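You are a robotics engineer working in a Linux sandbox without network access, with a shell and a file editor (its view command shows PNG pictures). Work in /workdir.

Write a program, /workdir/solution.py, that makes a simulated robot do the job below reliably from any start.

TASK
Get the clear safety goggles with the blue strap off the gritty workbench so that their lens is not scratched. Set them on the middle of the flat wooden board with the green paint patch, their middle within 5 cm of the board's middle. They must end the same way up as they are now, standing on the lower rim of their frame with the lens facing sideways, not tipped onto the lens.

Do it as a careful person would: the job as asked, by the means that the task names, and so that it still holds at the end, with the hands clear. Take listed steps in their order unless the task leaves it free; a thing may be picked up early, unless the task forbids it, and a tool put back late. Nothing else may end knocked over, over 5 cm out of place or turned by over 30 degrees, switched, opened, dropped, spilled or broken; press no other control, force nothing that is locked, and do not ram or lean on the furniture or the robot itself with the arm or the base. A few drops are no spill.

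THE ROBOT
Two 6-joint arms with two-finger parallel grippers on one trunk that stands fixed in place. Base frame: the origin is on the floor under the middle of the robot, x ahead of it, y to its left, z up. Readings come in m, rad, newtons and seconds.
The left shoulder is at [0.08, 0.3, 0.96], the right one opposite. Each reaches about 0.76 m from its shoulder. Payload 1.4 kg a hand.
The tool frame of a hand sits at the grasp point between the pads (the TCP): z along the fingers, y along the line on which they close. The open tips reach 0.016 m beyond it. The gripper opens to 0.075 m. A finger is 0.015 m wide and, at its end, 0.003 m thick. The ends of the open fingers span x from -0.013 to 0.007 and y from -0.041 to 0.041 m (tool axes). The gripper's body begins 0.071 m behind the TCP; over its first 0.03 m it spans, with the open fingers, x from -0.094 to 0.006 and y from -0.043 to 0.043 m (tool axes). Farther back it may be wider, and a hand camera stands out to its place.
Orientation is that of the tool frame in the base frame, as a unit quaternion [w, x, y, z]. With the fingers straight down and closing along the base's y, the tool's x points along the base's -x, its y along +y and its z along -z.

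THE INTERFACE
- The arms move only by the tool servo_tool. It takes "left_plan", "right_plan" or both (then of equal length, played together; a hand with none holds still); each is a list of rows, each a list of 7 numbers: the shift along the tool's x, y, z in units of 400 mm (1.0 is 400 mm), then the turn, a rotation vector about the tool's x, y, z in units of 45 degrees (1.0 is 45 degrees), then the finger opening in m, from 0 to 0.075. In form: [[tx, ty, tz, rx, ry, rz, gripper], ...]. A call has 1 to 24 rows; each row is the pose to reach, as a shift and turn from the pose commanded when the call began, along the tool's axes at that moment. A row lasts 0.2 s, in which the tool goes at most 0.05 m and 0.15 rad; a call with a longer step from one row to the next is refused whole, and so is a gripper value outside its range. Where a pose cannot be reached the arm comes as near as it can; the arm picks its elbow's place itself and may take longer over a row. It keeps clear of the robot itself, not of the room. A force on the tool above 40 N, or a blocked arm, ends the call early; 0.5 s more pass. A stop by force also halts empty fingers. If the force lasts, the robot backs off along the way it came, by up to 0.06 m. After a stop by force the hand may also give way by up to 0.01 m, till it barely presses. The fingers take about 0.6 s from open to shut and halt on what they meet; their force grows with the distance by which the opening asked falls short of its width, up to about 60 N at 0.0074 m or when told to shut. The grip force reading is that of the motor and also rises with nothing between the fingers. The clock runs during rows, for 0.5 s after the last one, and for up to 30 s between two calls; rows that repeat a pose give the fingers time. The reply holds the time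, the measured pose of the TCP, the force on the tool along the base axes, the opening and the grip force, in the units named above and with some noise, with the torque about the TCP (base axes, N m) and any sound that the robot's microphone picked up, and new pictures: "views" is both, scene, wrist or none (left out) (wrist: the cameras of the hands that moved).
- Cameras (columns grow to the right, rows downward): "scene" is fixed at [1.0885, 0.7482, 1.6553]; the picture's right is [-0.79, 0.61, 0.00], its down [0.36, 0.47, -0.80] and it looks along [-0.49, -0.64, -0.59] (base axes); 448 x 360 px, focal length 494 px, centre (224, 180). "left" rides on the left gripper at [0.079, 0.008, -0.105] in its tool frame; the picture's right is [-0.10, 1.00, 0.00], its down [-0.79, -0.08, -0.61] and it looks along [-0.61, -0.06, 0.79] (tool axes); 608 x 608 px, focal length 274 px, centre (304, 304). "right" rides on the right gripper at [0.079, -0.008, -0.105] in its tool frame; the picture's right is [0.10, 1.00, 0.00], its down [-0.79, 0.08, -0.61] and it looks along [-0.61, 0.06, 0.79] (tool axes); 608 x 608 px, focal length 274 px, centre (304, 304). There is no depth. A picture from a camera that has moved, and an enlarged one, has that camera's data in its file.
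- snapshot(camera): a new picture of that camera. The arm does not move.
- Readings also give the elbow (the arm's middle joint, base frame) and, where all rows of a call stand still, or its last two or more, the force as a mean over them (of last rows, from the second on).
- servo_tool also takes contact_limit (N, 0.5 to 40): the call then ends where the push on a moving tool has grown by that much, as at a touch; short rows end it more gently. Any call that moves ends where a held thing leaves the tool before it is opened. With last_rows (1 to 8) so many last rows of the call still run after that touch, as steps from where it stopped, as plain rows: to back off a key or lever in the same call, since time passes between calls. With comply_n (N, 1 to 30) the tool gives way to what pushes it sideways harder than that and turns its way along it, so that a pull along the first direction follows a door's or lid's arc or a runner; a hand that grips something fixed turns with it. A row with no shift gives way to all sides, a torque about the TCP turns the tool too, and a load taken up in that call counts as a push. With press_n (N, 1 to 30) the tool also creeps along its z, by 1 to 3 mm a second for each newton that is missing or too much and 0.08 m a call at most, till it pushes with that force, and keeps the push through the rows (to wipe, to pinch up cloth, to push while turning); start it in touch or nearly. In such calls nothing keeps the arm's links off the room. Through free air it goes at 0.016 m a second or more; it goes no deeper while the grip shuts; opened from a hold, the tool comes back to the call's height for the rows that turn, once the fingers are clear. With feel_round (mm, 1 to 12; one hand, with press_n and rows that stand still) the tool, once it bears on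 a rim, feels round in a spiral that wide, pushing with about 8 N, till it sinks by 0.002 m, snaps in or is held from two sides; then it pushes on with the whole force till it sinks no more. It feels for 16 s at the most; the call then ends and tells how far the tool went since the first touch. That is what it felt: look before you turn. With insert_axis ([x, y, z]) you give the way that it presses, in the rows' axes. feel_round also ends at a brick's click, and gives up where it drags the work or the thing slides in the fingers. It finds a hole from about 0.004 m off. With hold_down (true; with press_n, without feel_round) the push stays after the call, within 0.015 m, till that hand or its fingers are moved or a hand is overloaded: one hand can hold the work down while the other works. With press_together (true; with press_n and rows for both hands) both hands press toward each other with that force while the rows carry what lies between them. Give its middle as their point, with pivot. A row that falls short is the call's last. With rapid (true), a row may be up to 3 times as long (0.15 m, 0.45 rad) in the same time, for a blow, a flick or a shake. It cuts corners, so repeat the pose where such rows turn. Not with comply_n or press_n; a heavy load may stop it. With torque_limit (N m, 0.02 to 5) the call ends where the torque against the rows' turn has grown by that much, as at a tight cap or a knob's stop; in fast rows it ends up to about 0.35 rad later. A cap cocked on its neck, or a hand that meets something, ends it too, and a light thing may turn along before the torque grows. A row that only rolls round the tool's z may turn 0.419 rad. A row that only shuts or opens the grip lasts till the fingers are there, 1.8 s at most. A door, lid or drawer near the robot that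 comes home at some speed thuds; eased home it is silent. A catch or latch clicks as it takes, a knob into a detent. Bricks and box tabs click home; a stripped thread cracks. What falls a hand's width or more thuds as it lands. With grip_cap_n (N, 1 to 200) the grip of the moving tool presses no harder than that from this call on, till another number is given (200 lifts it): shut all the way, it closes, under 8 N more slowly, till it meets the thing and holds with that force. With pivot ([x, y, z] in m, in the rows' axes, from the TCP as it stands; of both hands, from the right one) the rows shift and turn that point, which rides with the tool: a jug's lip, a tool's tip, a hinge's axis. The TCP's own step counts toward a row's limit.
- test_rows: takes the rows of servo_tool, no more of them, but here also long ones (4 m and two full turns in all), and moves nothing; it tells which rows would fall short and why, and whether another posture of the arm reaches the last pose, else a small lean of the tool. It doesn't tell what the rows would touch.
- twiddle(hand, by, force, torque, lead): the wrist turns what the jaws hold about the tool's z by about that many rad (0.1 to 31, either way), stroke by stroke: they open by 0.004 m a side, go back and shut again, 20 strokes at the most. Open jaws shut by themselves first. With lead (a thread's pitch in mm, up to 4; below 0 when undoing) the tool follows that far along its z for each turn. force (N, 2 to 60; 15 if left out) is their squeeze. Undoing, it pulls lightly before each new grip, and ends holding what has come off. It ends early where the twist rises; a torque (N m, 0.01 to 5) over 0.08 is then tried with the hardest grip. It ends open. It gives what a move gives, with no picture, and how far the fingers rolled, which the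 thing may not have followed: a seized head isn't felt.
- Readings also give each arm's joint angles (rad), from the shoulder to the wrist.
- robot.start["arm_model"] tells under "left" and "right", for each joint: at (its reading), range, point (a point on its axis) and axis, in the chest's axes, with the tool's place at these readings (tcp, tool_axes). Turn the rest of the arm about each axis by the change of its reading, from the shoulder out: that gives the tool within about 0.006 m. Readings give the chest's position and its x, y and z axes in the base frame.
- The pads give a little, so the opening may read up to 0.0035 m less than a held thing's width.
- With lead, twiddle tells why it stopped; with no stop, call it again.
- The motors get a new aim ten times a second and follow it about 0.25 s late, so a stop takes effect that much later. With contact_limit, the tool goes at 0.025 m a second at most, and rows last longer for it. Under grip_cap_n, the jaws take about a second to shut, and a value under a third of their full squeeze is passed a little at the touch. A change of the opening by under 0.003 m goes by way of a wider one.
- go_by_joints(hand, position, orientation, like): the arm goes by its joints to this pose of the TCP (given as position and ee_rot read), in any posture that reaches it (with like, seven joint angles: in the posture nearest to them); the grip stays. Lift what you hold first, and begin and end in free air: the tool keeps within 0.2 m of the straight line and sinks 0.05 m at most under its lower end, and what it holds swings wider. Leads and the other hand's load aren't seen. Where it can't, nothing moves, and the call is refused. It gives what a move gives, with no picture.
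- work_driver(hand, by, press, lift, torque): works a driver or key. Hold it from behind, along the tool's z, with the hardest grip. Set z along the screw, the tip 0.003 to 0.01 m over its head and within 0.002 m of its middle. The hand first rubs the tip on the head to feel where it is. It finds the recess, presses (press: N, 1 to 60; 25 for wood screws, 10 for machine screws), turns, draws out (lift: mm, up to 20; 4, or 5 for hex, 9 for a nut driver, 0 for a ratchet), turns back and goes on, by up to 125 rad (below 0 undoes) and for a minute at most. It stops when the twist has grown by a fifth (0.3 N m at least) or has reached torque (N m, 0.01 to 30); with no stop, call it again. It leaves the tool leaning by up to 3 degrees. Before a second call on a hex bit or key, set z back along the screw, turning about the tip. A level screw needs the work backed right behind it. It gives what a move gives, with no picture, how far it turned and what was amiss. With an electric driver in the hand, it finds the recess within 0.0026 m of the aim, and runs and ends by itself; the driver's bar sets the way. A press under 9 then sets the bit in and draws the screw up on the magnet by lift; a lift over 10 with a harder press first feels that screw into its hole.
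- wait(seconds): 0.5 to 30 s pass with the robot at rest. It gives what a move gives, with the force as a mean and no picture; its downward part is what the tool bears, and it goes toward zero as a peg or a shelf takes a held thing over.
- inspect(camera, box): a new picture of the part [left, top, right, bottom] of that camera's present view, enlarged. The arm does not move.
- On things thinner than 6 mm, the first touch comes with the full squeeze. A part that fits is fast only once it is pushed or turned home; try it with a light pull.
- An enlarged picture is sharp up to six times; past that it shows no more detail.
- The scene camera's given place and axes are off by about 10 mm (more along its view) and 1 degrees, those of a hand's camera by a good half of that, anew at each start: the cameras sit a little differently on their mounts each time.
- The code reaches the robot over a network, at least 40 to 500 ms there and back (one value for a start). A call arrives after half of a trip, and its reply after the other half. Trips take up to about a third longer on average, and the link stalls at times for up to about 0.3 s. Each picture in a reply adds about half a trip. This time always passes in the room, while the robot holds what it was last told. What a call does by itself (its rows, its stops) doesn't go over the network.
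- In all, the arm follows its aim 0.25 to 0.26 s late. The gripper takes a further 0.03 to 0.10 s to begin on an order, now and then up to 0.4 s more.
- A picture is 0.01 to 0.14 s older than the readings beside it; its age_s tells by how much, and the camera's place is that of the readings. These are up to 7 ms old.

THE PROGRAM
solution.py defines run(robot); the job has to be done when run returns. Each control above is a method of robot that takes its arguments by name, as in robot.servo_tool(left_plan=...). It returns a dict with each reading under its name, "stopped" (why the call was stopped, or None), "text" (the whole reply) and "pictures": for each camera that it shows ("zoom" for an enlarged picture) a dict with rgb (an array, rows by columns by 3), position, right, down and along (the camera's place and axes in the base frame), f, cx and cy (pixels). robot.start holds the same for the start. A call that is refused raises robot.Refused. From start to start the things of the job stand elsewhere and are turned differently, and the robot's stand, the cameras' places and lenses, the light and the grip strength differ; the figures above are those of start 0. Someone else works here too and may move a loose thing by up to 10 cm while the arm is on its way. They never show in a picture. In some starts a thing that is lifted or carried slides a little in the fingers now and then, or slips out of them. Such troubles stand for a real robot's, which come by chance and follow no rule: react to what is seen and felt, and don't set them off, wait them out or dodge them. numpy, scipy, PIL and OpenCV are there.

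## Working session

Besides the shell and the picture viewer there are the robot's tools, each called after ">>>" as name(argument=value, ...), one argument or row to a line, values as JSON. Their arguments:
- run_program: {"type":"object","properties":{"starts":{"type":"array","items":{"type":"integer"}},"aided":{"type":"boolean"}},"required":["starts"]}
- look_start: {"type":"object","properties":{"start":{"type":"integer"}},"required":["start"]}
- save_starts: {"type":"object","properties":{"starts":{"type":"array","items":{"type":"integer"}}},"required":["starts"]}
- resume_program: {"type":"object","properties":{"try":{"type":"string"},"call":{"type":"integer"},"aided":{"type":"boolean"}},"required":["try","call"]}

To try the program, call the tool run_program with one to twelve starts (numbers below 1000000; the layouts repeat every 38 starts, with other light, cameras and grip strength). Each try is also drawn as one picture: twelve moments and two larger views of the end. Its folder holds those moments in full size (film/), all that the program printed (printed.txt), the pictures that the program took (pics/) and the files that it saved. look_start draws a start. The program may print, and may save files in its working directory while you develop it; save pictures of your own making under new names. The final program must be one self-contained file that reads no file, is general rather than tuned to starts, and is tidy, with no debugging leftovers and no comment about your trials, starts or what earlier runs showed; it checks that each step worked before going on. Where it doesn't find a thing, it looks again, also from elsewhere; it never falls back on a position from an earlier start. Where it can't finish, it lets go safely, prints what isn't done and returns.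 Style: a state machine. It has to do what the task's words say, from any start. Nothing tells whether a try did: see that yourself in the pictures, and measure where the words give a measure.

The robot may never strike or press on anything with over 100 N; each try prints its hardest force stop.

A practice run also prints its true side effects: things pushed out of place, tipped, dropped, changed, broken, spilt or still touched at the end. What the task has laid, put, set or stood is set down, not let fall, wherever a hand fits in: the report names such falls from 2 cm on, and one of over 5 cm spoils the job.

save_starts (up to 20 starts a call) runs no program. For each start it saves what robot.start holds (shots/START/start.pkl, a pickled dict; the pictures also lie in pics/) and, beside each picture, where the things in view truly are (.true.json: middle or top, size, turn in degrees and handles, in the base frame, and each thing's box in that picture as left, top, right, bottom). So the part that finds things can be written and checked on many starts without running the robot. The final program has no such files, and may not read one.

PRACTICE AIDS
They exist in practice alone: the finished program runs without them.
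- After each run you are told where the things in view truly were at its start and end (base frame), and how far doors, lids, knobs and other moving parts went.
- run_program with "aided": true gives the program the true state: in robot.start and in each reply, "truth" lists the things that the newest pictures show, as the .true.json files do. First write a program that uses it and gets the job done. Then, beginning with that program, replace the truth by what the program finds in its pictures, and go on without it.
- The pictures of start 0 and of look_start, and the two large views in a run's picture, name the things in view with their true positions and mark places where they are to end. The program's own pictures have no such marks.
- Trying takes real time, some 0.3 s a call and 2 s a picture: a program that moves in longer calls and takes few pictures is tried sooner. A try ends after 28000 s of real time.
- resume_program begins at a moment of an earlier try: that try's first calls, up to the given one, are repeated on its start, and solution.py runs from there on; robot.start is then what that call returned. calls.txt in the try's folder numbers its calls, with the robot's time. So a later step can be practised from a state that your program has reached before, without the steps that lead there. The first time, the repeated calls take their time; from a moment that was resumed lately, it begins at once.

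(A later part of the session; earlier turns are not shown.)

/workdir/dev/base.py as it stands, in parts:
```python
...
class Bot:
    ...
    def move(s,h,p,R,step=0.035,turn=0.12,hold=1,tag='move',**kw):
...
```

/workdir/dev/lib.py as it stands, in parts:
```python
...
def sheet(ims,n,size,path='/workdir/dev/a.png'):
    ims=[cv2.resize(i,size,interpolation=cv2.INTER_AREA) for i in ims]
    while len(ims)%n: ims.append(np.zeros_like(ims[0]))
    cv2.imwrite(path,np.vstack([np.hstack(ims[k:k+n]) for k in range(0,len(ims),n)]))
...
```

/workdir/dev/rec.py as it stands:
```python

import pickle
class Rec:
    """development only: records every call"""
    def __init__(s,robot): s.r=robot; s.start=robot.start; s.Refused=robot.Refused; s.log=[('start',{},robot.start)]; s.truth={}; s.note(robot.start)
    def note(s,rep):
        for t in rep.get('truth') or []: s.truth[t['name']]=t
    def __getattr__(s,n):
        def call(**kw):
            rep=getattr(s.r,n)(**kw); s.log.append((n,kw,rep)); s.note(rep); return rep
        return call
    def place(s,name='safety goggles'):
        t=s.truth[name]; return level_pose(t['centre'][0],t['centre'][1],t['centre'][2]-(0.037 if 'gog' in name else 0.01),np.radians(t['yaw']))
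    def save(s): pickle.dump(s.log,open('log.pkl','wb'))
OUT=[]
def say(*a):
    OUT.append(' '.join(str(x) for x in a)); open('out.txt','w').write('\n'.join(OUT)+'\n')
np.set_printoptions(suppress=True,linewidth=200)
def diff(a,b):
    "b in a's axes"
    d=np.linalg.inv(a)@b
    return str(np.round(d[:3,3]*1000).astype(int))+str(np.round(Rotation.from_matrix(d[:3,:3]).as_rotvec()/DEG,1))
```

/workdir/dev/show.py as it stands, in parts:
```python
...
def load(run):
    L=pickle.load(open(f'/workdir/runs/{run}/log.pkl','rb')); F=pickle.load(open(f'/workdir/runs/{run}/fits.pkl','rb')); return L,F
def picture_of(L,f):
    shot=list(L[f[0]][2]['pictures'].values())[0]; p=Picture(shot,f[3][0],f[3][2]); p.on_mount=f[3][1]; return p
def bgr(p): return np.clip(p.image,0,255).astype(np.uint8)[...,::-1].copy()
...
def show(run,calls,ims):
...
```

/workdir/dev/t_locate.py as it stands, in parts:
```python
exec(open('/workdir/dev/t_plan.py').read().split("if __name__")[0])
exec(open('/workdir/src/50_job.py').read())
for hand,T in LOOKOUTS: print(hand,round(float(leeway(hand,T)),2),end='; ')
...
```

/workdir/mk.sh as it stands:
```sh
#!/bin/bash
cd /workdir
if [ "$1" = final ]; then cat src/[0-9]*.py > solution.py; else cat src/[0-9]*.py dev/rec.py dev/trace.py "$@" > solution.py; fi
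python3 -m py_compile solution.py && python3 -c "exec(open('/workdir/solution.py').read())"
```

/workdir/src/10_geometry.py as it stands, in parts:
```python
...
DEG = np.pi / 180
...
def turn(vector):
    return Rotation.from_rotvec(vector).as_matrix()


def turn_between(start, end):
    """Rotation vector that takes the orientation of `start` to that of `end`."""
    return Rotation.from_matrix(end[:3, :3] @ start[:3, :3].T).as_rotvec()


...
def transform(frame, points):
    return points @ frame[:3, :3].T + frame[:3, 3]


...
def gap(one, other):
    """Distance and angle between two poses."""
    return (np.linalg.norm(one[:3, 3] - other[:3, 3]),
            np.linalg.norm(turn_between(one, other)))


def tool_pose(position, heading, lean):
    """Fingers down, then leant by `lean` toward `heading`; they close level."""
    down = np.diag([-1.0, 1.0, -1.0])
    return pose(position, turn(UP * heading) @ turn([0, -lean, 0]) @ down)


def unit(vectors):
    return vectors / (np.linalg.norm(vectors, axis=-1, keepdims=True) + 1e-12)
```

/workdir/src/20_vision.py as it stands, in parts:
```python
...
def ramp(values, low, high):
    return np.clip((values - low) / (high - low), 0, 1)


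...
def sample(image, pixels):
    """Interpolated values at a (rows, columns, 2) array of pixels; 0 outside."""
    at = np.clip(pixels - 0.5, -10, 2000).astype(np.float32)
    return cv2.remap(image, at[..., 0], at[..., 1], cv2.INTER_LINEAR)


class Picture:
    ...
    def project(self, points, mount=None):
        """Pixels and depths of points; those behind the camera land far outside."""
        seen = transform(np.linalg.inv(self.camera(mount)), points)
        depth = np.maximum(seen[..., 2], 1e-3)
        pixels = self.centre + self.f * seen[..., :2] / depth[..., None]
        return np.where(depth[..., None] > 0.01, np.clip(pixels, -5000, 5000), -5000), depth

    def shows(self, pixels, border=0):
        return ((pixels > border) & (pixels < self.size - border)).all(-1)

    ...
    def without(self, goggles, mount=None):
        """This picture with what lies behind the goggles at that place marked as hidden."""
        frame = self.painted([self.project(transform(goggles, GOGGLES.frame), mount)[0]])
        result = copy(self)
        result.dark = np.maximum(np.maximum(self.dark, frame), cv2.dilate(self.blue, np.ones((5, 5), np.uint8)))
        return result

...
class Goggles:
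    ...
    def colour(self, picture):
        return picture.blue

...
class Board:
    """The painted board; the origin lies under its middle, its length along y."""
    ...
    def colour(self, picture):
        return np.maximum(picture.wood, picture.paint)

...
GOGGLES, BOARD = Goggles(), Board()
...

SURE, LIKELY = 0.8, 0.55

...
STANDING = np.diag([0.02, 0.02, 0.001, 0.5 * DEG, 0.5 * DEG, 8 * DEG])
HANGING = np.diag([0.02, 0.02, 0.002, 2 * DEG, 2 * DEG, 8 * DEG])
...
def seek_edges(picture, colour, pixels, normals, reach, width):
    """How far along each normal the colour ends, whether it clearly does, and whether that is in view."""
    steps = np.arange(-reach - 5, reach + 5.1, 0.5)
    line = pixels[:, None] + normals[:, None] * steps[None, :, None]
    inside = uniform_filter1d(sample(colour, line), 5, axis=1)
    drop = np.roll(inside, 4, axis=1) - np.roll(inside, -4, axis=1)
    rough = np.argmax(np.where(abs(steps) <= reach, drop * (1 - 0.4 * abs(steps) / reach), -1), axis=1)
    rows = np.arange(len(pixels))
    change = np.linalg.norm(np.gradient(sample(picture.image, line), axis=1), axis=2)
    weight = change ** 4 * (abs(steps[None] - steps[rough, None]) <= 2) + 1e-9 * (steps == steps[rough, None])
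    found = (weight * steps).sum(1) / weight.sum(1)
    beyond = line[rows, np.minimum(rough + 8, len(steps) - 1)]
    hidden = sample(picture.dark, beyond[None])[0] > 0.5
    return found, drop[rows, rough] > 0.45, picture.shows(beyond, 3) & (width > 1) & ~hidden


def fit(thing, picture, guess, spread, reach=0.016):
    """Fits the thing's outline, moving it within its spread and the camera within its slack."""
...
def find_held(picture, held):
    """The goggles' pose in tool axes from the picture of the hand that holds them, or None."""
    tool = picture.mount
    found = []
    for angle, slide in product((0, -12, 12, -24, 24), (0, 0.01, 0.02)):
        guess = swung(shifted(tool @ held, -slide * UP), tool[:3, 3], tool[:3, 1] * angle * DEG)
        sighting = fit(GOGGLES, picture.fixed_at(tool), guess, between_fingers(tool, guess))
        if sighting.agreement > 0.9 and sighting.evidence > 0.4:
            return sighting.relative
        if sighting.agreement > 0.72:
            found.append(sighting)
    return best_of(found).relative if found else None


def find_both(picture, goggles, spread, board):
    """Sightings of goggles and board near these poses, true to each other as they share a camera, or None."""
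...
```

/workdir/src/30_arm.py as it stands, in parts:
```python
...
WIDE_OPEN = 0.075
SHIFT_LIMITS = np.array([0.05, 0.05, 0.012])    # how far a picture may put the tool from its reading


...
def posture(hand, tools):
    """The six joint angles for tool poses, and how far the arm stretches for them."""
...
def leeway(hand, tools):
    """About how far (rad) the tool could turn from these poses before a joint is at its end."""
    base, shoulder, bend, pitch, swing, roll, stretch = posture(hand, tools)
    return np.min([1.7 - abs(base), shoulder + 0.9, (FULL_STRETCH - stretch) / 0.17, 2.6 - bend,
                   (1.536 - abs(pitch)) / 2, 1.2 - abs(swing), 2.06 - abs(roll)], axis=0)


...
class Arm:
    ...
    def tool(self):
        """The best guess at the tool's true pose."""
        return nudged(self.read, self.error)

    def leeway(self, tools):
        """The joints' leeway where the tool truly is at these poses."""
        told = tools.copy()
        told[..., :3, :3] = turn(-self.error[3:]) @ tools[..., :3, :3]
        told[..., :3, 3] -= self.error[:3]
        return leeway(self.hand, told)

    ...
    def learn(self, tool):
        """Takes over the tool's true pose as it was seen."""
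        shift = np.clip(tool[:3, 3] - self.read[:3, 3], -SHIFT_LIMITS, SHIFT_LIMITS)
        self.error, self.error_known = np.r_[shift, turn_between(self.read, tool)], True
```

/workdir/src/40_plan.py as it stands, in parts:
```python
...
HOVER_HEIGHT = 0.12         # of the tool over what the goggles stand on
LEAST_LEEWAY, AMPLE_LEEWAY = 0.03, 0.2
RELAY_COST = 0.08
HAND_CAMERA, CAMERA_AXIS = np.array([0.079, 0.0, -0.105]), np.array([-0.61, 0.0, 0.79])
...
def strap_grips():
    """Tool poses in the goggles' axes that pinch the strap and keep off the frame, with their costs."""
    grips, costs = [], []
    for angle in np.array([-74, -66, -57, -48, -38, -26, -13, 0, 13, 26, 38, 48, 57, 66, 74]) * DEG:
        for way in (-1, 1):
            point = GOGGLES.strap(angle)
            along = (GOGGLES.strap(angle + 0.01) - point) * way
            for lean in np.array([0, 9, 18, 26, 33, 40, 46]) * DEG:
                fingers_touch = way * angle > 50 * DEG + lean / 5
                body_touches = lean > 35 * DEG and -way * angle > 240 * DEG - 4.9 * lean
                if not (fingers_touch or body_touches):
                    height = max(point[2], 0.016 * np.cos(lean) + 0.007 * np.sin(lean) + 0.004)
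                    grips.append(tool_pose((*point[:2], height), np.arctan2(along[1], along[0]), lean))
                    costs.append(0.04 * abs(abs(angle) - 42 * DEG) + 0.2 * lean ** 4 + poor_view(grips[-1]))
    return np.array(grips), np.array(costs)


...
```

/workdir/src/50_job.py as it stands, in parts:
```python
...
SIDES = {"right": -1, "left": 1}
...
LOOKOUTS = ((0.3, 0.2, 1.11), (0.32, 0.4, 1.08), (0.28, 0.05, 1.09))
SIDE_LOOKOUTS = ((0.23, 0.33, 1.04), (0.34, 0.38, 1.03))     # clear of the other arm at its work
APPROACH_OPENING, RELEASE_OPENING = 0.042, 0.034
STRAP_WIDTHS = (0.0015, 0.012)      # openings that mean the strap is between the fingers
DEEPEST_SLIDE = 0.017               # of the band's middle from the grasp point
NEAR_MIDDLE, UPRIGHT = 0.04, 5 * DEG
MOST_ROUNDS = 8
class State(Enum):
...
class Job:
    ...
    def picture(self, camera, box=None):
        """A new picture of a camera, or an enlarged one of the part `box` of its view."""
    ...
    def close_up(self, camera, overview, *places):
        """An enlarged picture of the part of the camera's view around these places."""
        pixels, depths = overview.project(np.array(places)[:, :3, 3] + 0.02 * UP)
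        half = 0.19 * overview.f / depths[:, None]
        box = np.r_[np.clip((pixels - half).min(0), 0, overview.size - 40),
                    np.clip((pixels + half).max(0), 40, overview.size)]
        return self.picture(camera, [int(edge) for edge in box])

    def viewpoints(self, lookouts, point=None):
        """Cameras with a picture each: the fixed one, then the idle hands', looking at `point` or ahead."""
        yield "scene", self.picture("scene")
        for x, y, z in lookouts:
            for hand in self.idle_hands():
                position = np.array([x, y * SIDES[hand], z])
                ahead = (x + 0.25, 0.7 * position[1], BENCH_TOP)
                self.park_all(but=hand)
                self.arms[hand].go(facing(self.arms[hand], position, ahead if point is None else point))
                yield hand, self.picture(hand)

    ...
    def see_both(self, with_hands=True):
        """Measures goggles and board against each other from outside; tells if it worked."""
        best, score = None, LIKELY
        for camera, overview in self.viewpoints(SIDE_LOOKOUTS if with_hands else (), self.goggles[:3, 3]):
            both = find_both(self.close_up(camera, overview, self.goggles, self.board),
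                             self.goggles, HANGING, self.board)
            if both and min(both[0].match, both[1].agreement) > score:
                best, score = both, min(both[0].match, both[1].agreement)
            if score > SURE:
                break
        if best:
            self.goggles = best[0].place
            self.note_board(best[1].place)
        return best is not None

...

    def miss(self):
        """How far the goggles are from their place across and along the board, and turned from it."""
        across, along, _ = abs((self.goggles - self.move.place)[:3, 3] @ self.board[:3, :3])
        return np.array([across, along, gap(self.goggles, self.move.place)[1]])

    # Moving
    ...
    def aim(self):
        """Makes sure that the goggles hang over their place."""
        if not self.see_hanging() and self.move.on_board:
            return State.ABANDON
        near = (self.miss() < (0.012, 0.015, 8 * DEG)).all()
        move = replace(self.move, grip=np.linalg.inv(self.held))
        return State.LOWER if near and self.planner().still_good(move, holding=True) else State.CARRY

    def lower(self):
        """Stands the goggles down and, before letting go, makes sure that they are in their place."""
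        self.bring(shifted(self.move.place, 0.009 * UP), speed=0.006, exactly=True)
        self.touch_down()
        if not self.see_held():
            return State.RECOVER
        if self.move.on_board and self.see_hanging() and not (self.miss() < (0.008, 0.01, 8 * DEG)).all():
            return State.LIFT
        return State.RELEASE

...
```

View /workdir/dev/a.png

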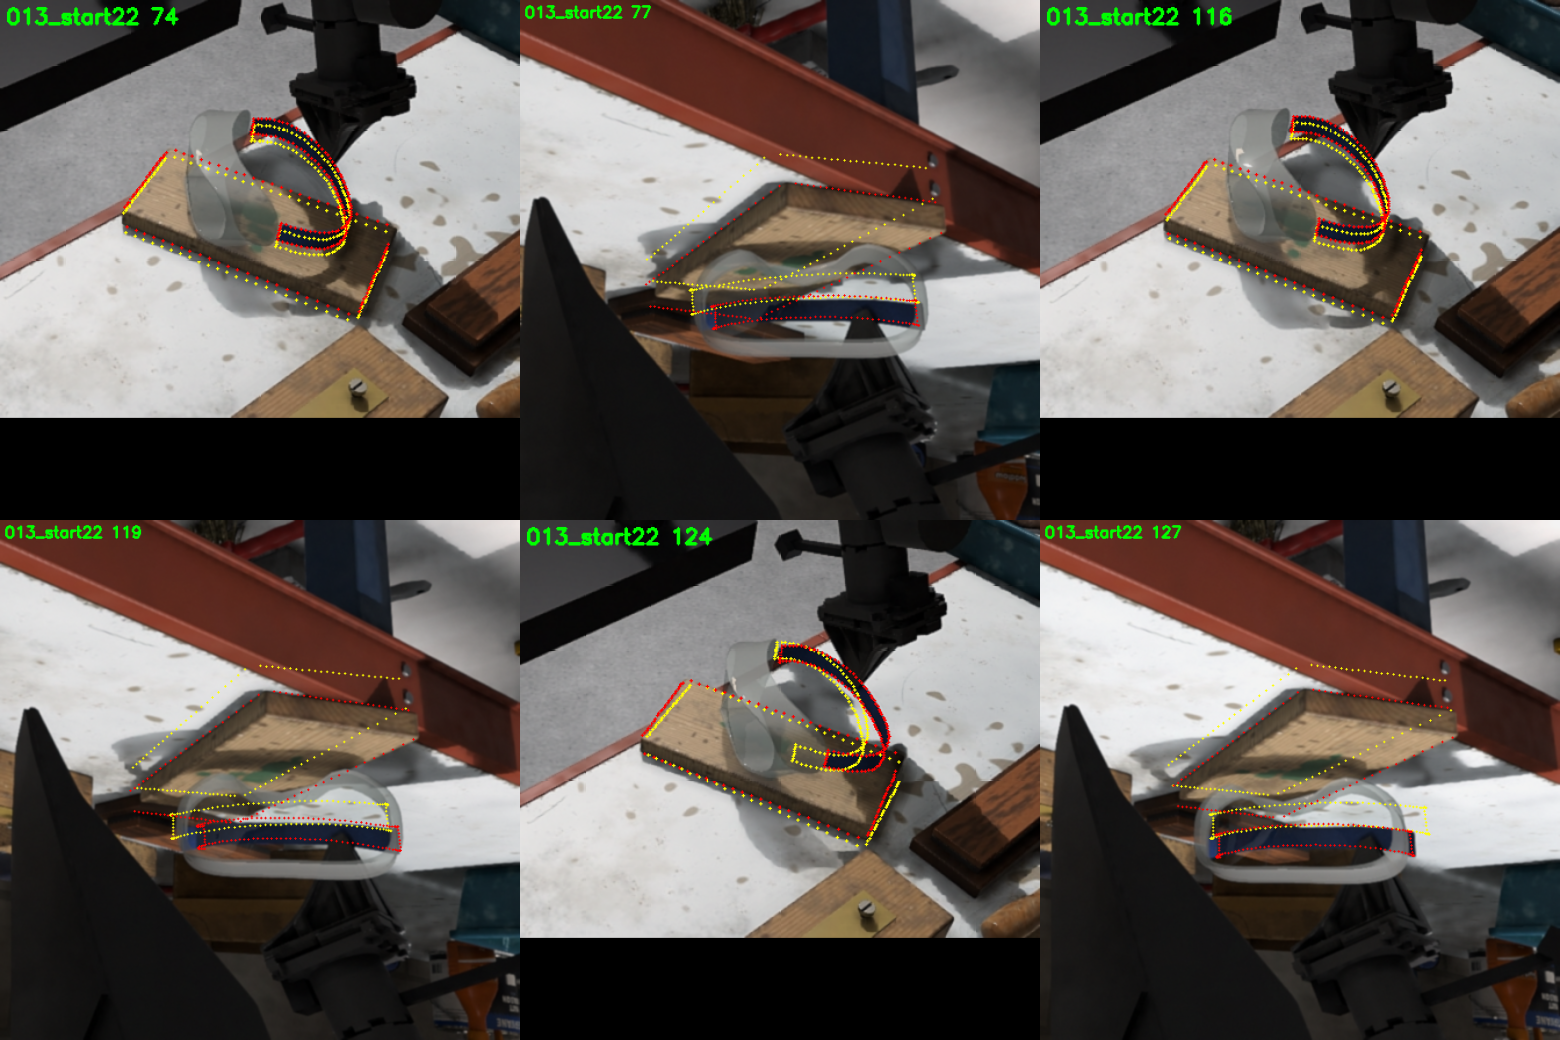

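```bash
cd /workdir && for r in runs/01[23]*; do [ $r = runs/013_start22 ] && continue; grep -E "^(aim|lower|check)" $r/out.txt | grep -E "<[rl]|g-|b-" | sed "s|^|${r#runs/} |" | cut -c1-200; done; cat > dev/t_bm.py <<'EOF'
exec(open('/workdir/dev/show.py').read().split("if __name__")[0])
om=Board.match
def m(self,picture,place,mount,outline):
    pixels=picture.project(transform(place,self.face),mount)[0]
    ov=picture.shows(pixels)*(1-sample(picture.dark,pixels[None])[0])
    print('  wood',round((sample(self.colour(picture),pixels[None])[0]*ov).sum()/ov.sum(),2),'view',round(ov.mean(),2),'outline',round(outline,2)); return om(self,picture,place,mount,outline)
Board.match=m
ims=[]
for a in sys.argv[1:]:
    run,cs=a.split(':'); L,F=load(run)
    for c in map(int,cs.split(',')):
        f=[f for f in F if f[0]==c and f[1]=='find_both'][0]; p=picture_of(L,f)
        g,b=find_both(p,*f[2][1:]); print(run,c,b.agreement)
        q=p.without(g.place,g.mount)
        ims+= [bgr(p),np.dstack([q.dark,BOARD.colour(q),BOARD.colour(q)]).__mul__(255).astype(np.uint8)]
sheet(ims,4,(400,330))
EOF
python3 dev/t_bm.py 013_start22:74,116 013_start8:75,69
```

```text
012_start10 aim>LOWER c60 g- | g[3 7 2] 1d t0/2 z37 err[ 0.7  0.2 -0.5]
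012_start36 lower>RELEASE c41 h0/0 g0.96 b0.76*0.9 <s 0.96 [ 0  0 -3] 0d t0/1> g0.78*0.8 b1.00*0.9 <r 0.99 [ 1  9 -3] -1d t1/1> | g[ 1  4 -3] -1d t1/1 z23 rel[19  0 23] -30d lobes-1
012_start36 check>DONE c50 g0.99 b0.69*0.9 <s 0.99 [ 1 -1  0] -0d t1/0> g0.97 b0.88*0.9 <r 1.00 [ 0 -6  0] 1d t1/0> | g[-11  -6   0] 2d t1/0 z20 rel[20  1 20] -30d lobes-0
013_start19 lower>RELEASE c60 h2/1 g0.92 b0.67 <s 0.91 [-5  1  3] -1d t2/1> g- g0.90*0.4 b0.73*0.9 <l 0.37 [0 9 2] -1d t1/1> | g[2 1 2] -1d t2/1 z21 rel[21  3 21] 31d lobes0
013_start24 aim>LOWER c36 g0.87 b0.71*0.9 <s 0.89 [-1 -8  2] -0d t1/1> g0.98 b0.99*0.8 <l 0.98 [-4  5  2] -1d t0/1> | g[0 3 2] -1d t0/1 z33 err[-2.1  1.9 -2.1]
013_start8 lower>RELEASE c78 h0/0 g0.97 b0.76*0.9 <s 0.97 [-1  7 -2] -1d t0/1> g0.92 b0.96 <r 0.93 [ 3 -3 -3] 2d t1/1> | g[ 2  3 -3] 3d t1/1 z21 rel[-21  -2  21] 31d lobes-0
  wood 0.98 view 0.67 outline 0.75
  wood 0.99 view 0.67 outline 0.75
  wood 0.85 view 0.91 outline 0.5
  wood 0.81 view 0.55 outline 0.2
  wood 0.67 view 0.62 outline 0.35
013_start22 74 0.7421571811040242
  wood 1.0 view 0.67 outline 0.76
  wood 1.0 view 0.67 outline 0.77
  wood 0.82 view 0.88 outline 0.46
  wood 0.83 view 0.86 outline 0.44
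  wood 0.8 view 0.52 outline 0.13
013_start22 116 0.7705122679471967
  wood 0.97 view 0.46 outline 0.77
  wood 0.98 view 0.45 outline 0.77
  wood 0.58 view 0.59 outline 0.11
  wood 0.5 view 0.56 outline 0.09
  wood 0.85 view 0.29 outline 0.45
013_start8 75 0.755788094467587
  wood 0.9 view 0.55 outline 0.91
  wood 0.91 view 0.55 outline 0.91
  wood 0.77 view 0.29 outline 0.25
  wood 0.64 view 0.47 outline 0.06
  wood 0.7 view 0.34 outline 0.14
013_start8 69 0.9024146199226379
```

View /workdir/dev/a.png

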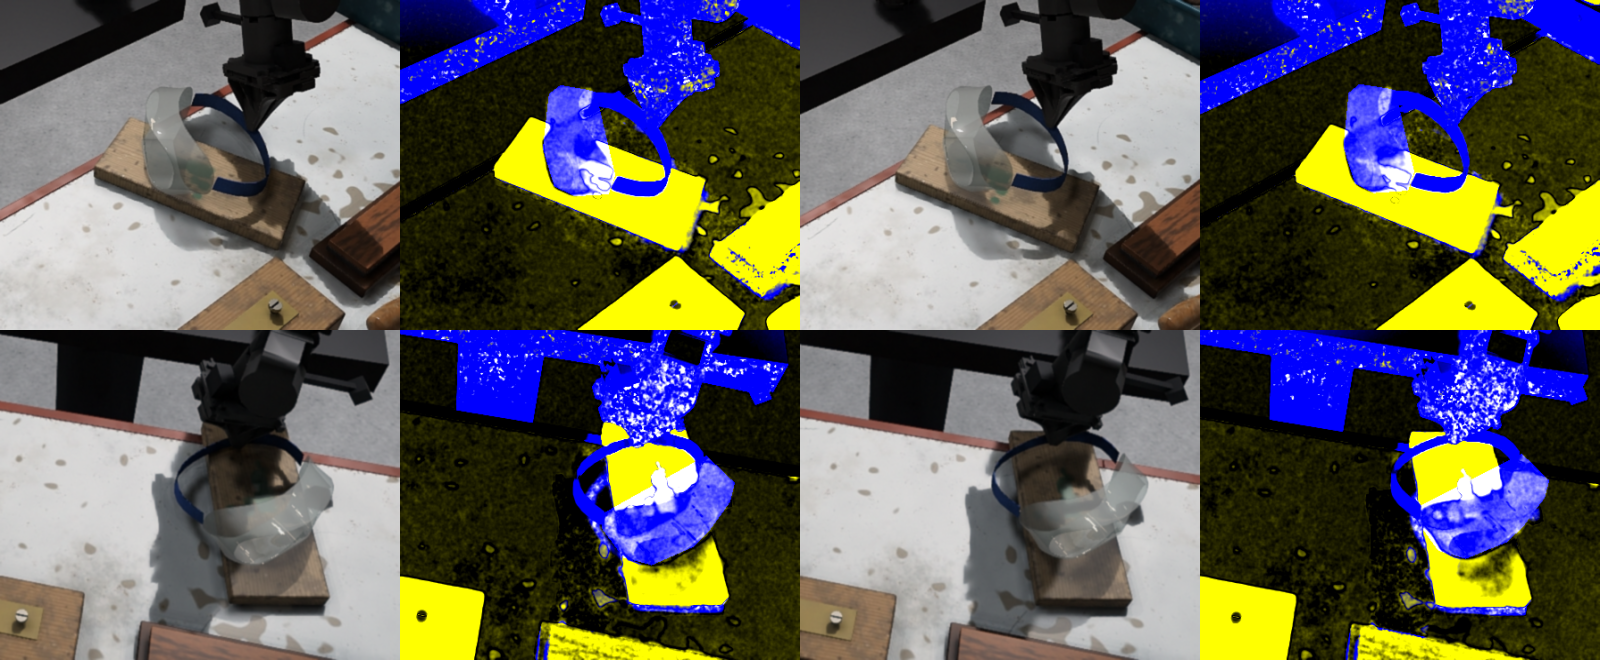

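```bash
cd /workdir && python3 - <<'EOF'
def sub(path,old,new):
    s=open(path).read(); assert s.count(old)==1,(path,old,s.count(old)); open(path,'w').write(s.replace(old,new))
V='src/20_vision.py'; J='src/50_job.py'; A='src/30_arm.py'; P='src/40_plan.py'
sub(V,'''    beyond = line[rows, np.minimum(rough + 8, len(steps) - 1)]
    hidden = sample(picture.dark, beyond[None])[0] > 0.5
    return found, drop[rows, rough] > 0.45, picture.shows(beyond, 3) & (width > 1) & ~hidden
''','''    within, beyond = (line[rows, np.clip(rough + side, 0, len(steps) - 1)] for side in (-8, 8))
    clear = drop[rows, rough] > 0.45
    covered_within, covered_beyond = sample(picture.dark, np.array([within, beyond])) > 0.5
    return found, clear, picture.shows(beyond, 3) & (width > 1) & ~covered_beyond & (clear | ~covered_within)
''')
sub(A,'''SHIFT_LIMITS = np.array([0.05, 0.05, 0.012])    # how far a picture may put the tool from its reading
''','''ERROR_LIMITS = np.array([0.05, 0.05, 0.012] + [8 * DEG] * 3)    # how far a picture may put the tool from its reading
''')
sub(A,'''        shift = np.clip(tool[:3, 3] - self.read[:3, 3], -SHIFT_LIMITS, SHIFT_LIMITS)
        self.error, self.error_known = np.r_[shift, turn_between(self.read, tool)], True
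''','''        error = np.r_[tool[:3, 3] - self.read[:3, 3], turn_between(self.read, tool)]
        self.error, self.error_known = np.clip(error, -ERROR_LIMITS, ERROR_LIMITS), True
''')
sub(P,'''0.007 * np.sin(lean) + 0.004)''','''0.007 * np.sin(lean) + TIP_CLEARANCE)''')
sub(P,'''LEAST_LEEWAY, AMPLE''','''TIP_CLEARANCE = 0.006       # of the fingertips over it, as they grip
LEAST_LEEWAY, AMPLE''')
sub(J,'''        best, score = None, LIKELY
        for camera, overview in self.viewpoints(SIDE_LOOKOUTS if with_hands else (), self.goggles[:3, 3]):
            both = find_both(self.close_up(camera, overview, self.goggles, self.board),
                             self.goggles, HANGING, self.board)
            if both and min(both[0].match, both[1].agreement) > score:
                best, score = both, min(both[0].match, both[1].agreement)
            if score > SURE:
                break
''','''        best, score = None, LIKELY
        for camera, overview in self.viewpoints(SIDE_LOOKOUTS if with_hands else (), self.goggles[:3, 3]):
            both = find_both(self.close_up(camera, overview, self.goggles, self.board),
                             self.goggles, HANGING, self.board)
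            if both and min(both[0].match, both[1].agreement) > score:
                best, score = both, min(both[0].match, both[1].agreement)
            if score > (FAIR if camera == "scene" else SURE):
                break
''')
sub(V,'SURE, LIKELY = 0.8, 0.55','SURE, FAIR, LIKELY = 0.8, 0.65, 0.55')
sub(V,'sighting.agreement > 0.72','sighting.agreement > FAIR')
sub(J,'RELEASE_OPENING = 0.042, 0.034','RELEASE_OPENING = 0.042, 0.03')
EOF
python3 dev/t_bm.py 013_start22:74,116 013_start8:75,69 013_start19:55 012_start36:38,46 013_start24:33 2>&1 | tail -40; cat dev/t_board.py
```

```text
  wood 0.98 view 0.67 outline 0.75
  wood 0.99 view 0.67 outline 0.75
  wood 0.85 view 0.91 outline 0.5
  wood 0.81 view 0.55 outline 0.21
  wood 0.67 view 0.62 outline 0.36
013_start22 74 0.7421571811040242
  wood 1.0 view 0.67 outline 0.76
  wood 1.0 view 0.67 outline 0.77
  wood 0.82 view 0.88 outline 0.47
  wood 0.83 view 0.86 outline 0.45
  wood 0.8 view 0.52 outline 0.14
013_start22 116 0.7705122679471967
  wood 0.97 view 0.46 outline 0.96
013_start8 75 0.9717275500297546
  wood 0.9 view 0.55 outline 0.94
  wood 0.91 view 0.55 outline 0.94
  wood 0.77 view 0.29 outline 0.25
  wood 0.64 view 0.47 outline 0.07
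  wood 0.7 view 0.34 outline 0.15
013_start8 69 0.9024146199226379
Traceback (most recent call last):
  File "/workdir/dev/t_bm.py", line 12, in <module>
    f=[f for f in F if f[0]==c and f[1]=='find_both'][0]; p=picture_of(L,f)
      ~~~~~~~~~~~~~~~~~~~~~~~~~~~~~~~~~~~~~~~~~~~~~~~^^^
IndexError: list index out of range
exec(open('/workdir/dev/show.py').read().split("if __name__")[0])
_m=Board.match
def m(self,p,pl,mo,o):
    global LAST; LAST=o; return _m(self,p,pl,mo,o)
Board.match=m
ims=[]
for run in sys.argv[1:]:
    L,F=load(run); n=0; b0=None; g=None
    for f in F:
        if f[1]!='find_again': continue
        if f[2][0]=='goggles': g=f[4]; continue
        if b0 is None: b0=f[2][2]
        n+=1
        if n>6 and n%5: continue
        p=picture_of(L,f).without(g[0],g[1])
        t=fit(BOARD,p,b0,STANDING,reach=0.025); o=LAST; out=f"{run} {f[0]} there {t.agreement:.2f}*{t.evidence:.2f} o{o:.2f} {err(t.place,b0,180)} | "
        im=draw(BOARD,p,t)
        for q in guesses(BOARD,p,BENCH_TOP,4):
            s=fit(BOARD,p,q,STANDING); e=err(s.place,t.place,180); ok=abs(e[0]).max()<8 and abs(e[1])<3
            out+=f"{'=' if ok else 'X'}{s.agreement:.2f}*{s.evidence:.2f} o{LAST:.2f}  "
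        print(out); ims.append(im)
```

```bash
cd /workdir && cat > dev/t_bm2.py <<'EOF'
exec(open('/workdir/dev/show.py').read().split("if __name__")[0])
ose=seek_edges
def seek_edges(picture,colour,pixels,normals,reach,width):
    global LAST; r=ose(picture,colour,pixels,normals,reach,width); LAST=(pixels,normals,r,reach); return r
ims=[]
for a in sys.argv[1:]:
    run,cs=a.split(':'); L,F=load(run)
    for c in map(int,cs.split(',')):
        f=[f for f in F if f[0]==c and f[1]=='find_both'][0]; p=picture_of(L,f)
        g,b=find_both(p,*f[2][1:]); q=p.without(g.place,g.mount)
        s=fit(BOARD,q,f[2][3],STANDING,reach=0.025); print(s.agreement,LAST[3])
        for im in (bgr(p),(np.dstack([q.dark,BOARD.colour(q),BOARD.colour(q)])*120).astype(np.uint8)):
            im=cv2.resize(im,None,fx=2,fy=2)
            for u,n,e,cl,iv in zip(LAST[0],LAST[1],*LAST[2]): cv2.circle(im,(int(u[0]*2),int(u[1]*2)),3,(255,0,255) if not iv else (0,255,0) if cl else (0,0,255),-1)
            ims.append(im)
sheet(ims,2,(780,620))
EOF
python3 dev/t_bm2.py 013_start22:74
```

```text
0.7422381092491463 3
```

View /workdir/dev/a.png

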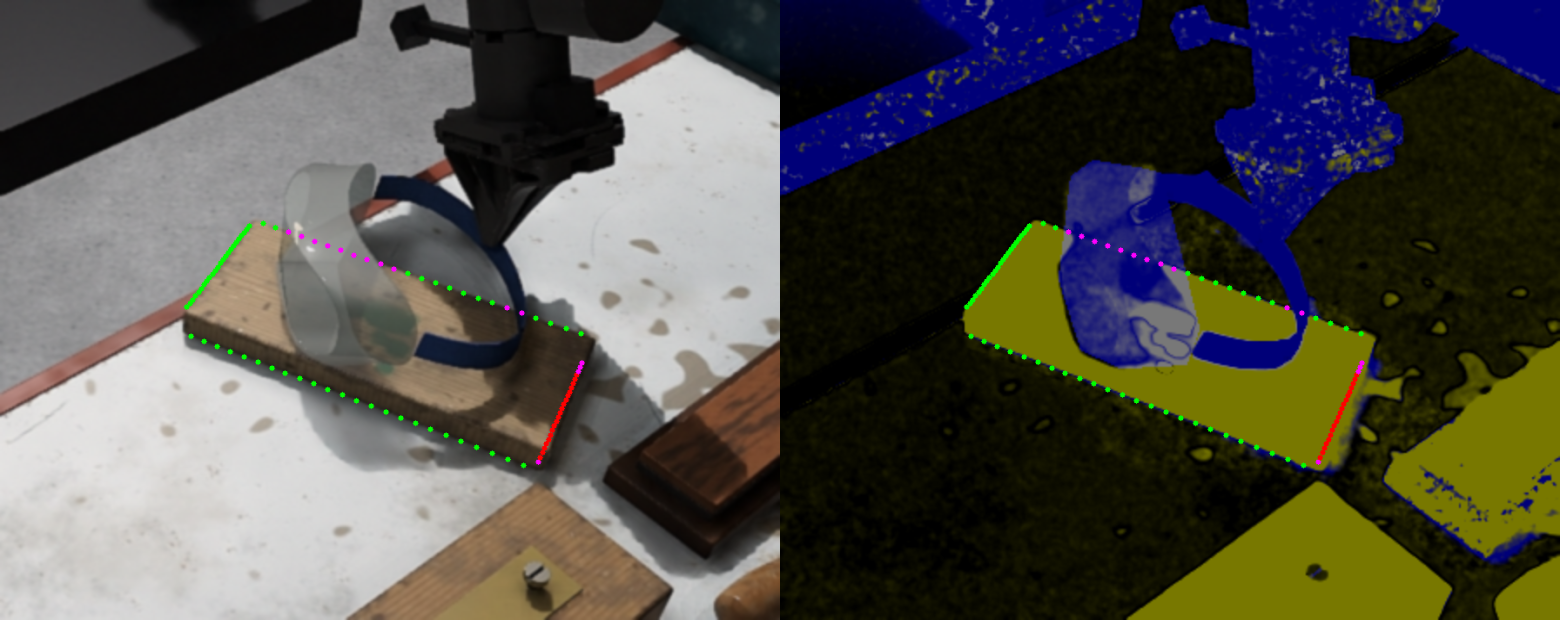

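```bash
cd /workdir && python3 - <<'EOF'
def sub(path,old,new):
    s=open(path).read(); assert s.count(old)==1,(path,old,s.count(old)); open(path,'w').write(s.replace(old,new))
V='src/20_vision.py'; J='src/50_job.py'
sub(J,'''            if score > (FAIR if camera == "scene" else SURE):
''','''            if best and (camera == "scene" or score > SURE):
''')
sub(V,'SURE, FAIR, LIKELY = 0.8, 0.65, 0.55','SURE, LIKELY = 0.8, 0.55')
sub(V,'sighting.agreement > FAIR','sighting.agreement > 0.7')
sub(J,'''    def miss(self):
        """How far the goggles are from their place across and along the board, and turned from it."""
        across, along, _ = abs((self.goggles - self.move.place)[:3, 3] @ self.board[:3, :3])
        return np.array([across, along, gap(self.goggles, self.move.place)[1]])
''','''    def over_place(self, tolerance):
        """Whether the goggles are at their place, across and along the board and in their turn.

        `tolerance` holds for a first try; it grows to double with further ones.
        """
        across, along, _ = abs((self.goggles - self.move.place)[:3, 3] @ self.board[:3, :3])
        miss = np.array([across, along, gap(self.goggles, self.move.place)[1]])
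        return (miss < np.multiply(tolerance, 1 + ramp(self.visits[State.AIM], 2, 6))).all()
''')
sub(J,'''        near = (self.miss() < (0.012, 0.015, 8 * DEG)).all()
''','''        near = self.over_place(AIM_TOLERANCE)
''')
sub(J,'''not (self.miss() < (0.008, 0.01, 8 * DEG)).all():''','''not self.over_place(PLACE_TOLERANCE):''')
sub(J,'''NEAR_MIDDLE, UPRIGHT''','''AIM_TOLERANCE, PLACE_TOLERANCE = (0.012, 0.015, 8 * DEG), (0.008, 0.01, 8 * DEG)
NEAR_MIDDLE, UPRIGHT''')
EOF
cat > dev/t_look.py <<'EOF'
exec(open('/workdir/dev/lib.py').read())
for pos in [(0.23,-0.33,1.04),(0.34,-0.38,1.03),(0.3,-0.25,1.15),(0.36,-0.2,1.17),(0.4,-0.2,1.2),(0.42,-0.3,1.2),(0.45,-0.25,1.17),(0.5,-0.25,1.2),(0.35,-0.25,1.22)]:
  for point in [(0.5,0.12,0.9),(0.38,0.22,0.9)]:
    position=np.array(pos); point=np.array(point)
    hl=[(h,l) for h in np.arange(-1.4,1.5,0.2) for l in np.arange(0.3,1.45,0.1)]
    tools=np.array([tool_pose(position,*x) for x in hl])
    toward=unit(point-(tools[:,:3,:3]@HAND_CAMERA+position))
    straight=(tools[:,:3,:3]@CAMERA_AXIS*toward).sum(1); lw=leeway('right',tools)
    k=np.argmax(straight+10*np.minimum(lw,0.12))
    print(pos,point,np.round(hl[k],1),'off',round(np.degrees(np.arccos(straight[k]))),'lw',round(lw[k],2),'elev',round(np.degrees(np.arcsin(-toward[k,2]))),np.round(posture('right',tools[k]),2))
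EOF
python3 dev/t_look.py
```

```text
(0.23, -0.33, 1.04) [0.5  0.12 0.9 ] [0.4 0.6] off 28 lw 0.12 elev 16 [-0.42 -0.63  1.81  1.29  0.43 -0.73  0.32]
(0.23, -0.33, 1.04) [0.38 0.22 0.9 ] [0.4 0.6] off 41 lw 0.12 elev 16 [-0.42 -0.63  1.81  1.29  0.43 -0.73  0.32]
(0.34, -0.38, 1.03) [0.5  0.12 0.9 ] [0.8 0.6] off 21 lw 0.12 elev 15 [-0.47 -0.06  1.46  1.29  0.57 -1.21  0.38]
(0.34, -0.38, 1.03) [0.38 0.22 0.9 ] [0.8 0.6] off 33 lw 0.12 elev 14 [-0.47 -0.06  1.46  1.29  0.57 -1.21  0.38]
(0.3, -0.25, 1.15) [0.5  0.12 0.9 ] [0.6 0.8] off 28 lw 0.13 elev 26 [-0.   -0.4   1.33  1.27  0.42 -0.45  0.41]
(0.3, -0.25, 1.15) [0.38 0.22 0.9 ] [0.8 0.9] off 35 lw 0.12 elev 23 [-0.14 -0.39  1.36  1.3   0.69 -0.71  0.4 ]
(0.36, -0.2, 1.17) [0.5  0.12 0.9 ] [0.8 0.8] off 29 lw 0.12 elev 31 [ 0.15 -0.1   1.03  1.29  0.45 -0.49  0.45]
(0.36, -0.2, 1.17) [0.38 0.22 0.9 ] [0.8 0.8] off 38 lw 0.12 elev 29 [ 0.15 -0.1   1.03  1.29  0.45 -0.49  0.45]
(0.4, -0.2, 1.2) [0.5  0.12 0.9 ] [0.8 0.9] off 38 lw 0.12 elev 34 [ 0.1   0.04  0.81  1.29  0.53 -0.48  0.47]
(0.4, -0.2, 1.2) [0.38 0.22 0.9 ] [0.8 0.9] off 45 lw 0.12 elev 30 [ 0.1   0.04  0.81  1.29  0.53 -0.48  0.47]
(0.42, -0.3, 1.2) [0.5  0.12 0.9 ] [0.8 1.1] off 45 lw 0.14 elev 27 [-0.33  0.05  0.89  1.26  0.94 -0.76  0.47]
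(0.42, -0.3, 1.2) [0.38 0.22 0.9 ] [0.8 1.1] off 52 lw 0.14 elev 24 [-0.33  0.05  0.89  1.26  0.94 -0.76  0.47]
(0.45, -0.25, 1.17) [0.5  0.12 0.9 ] [0.8 0.9] off 39 lw 0.13 elev 29 [-0.08  0.18  0.78  1.27  0.65 -0.64  0.48]
(0.45, -0.25, 1.17) [0.38 0.22 0.9 ] [1.  1.1] off 47 lw 0.17 elev 23 [-0.18  0.16  0.9   1.2   0.97 -0.83  0.46]
(0.5, -0.25, 1.2) [0.5  0.12 0.9 ] [0.8 1.1] off 52 lw 0.13 elev 30 [-0.12  0.28  0.66  1.09  0.79 -0.54  0.49]
(0.5, -0.25, 1.2) [0.38 0.22 0.9 ] [0.8 1.1] off 59 lw 0.13 elev 26 [-0.12  0.28  0.66  1.09  0.79 -0.54  0.49]
(0.35, -0.25, 1.22) [0.5  0.12 0.9 ] [0.8 1.1] off 44 lw 0.14 elev 30 [-0.21 -0.22  1.06  1.25  0.85 -0.62  0.45]
(0.35, -0.25, 1.22) [0.38 0.22 0.9 ] [0.8 1.1] off 49 lw 0.14 elev 27 [-0.21 -0.22  1.06  1.25  0.85 -0.62  0.45]
```

```bash
cd /workdir && python3 - <<'EOF'
def sub(path,old,new):
    s=open(path).read(); assert s.count(old)==1,(path,old,s.count(old)); open(path,'w').write(s.replace(old,new))
J='src/50_job.py'
sub(J,'''SIDE_LOOKOUTS = ((0.23, 0.33, 1.04), (0.34, 0.38, 1.03))     # clear of the other arm at its work
''','''SIDE_LOOKOUTS = ((0.35, 0.33, 1.16), (0.25, 0.4, 1.09))     # y counts from the goggles: clear of the hand on them
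''')
sub(J,'''                position = np.array([x, y * SIDES[hand], z])
''','''                position = np.array([x, y * SIDES[hand] + (0 if point is None else point[1]), z])
''')
EOF
cat > dev/blind.py <<'EOF'

_fb=find_both
def find_both(*a):
    return None if _R.log[-1][1]['camera']=='scene' else _fb(*a)
EOF
./mk.sh dev/blind.py && echo ok
```

```text
ok
```

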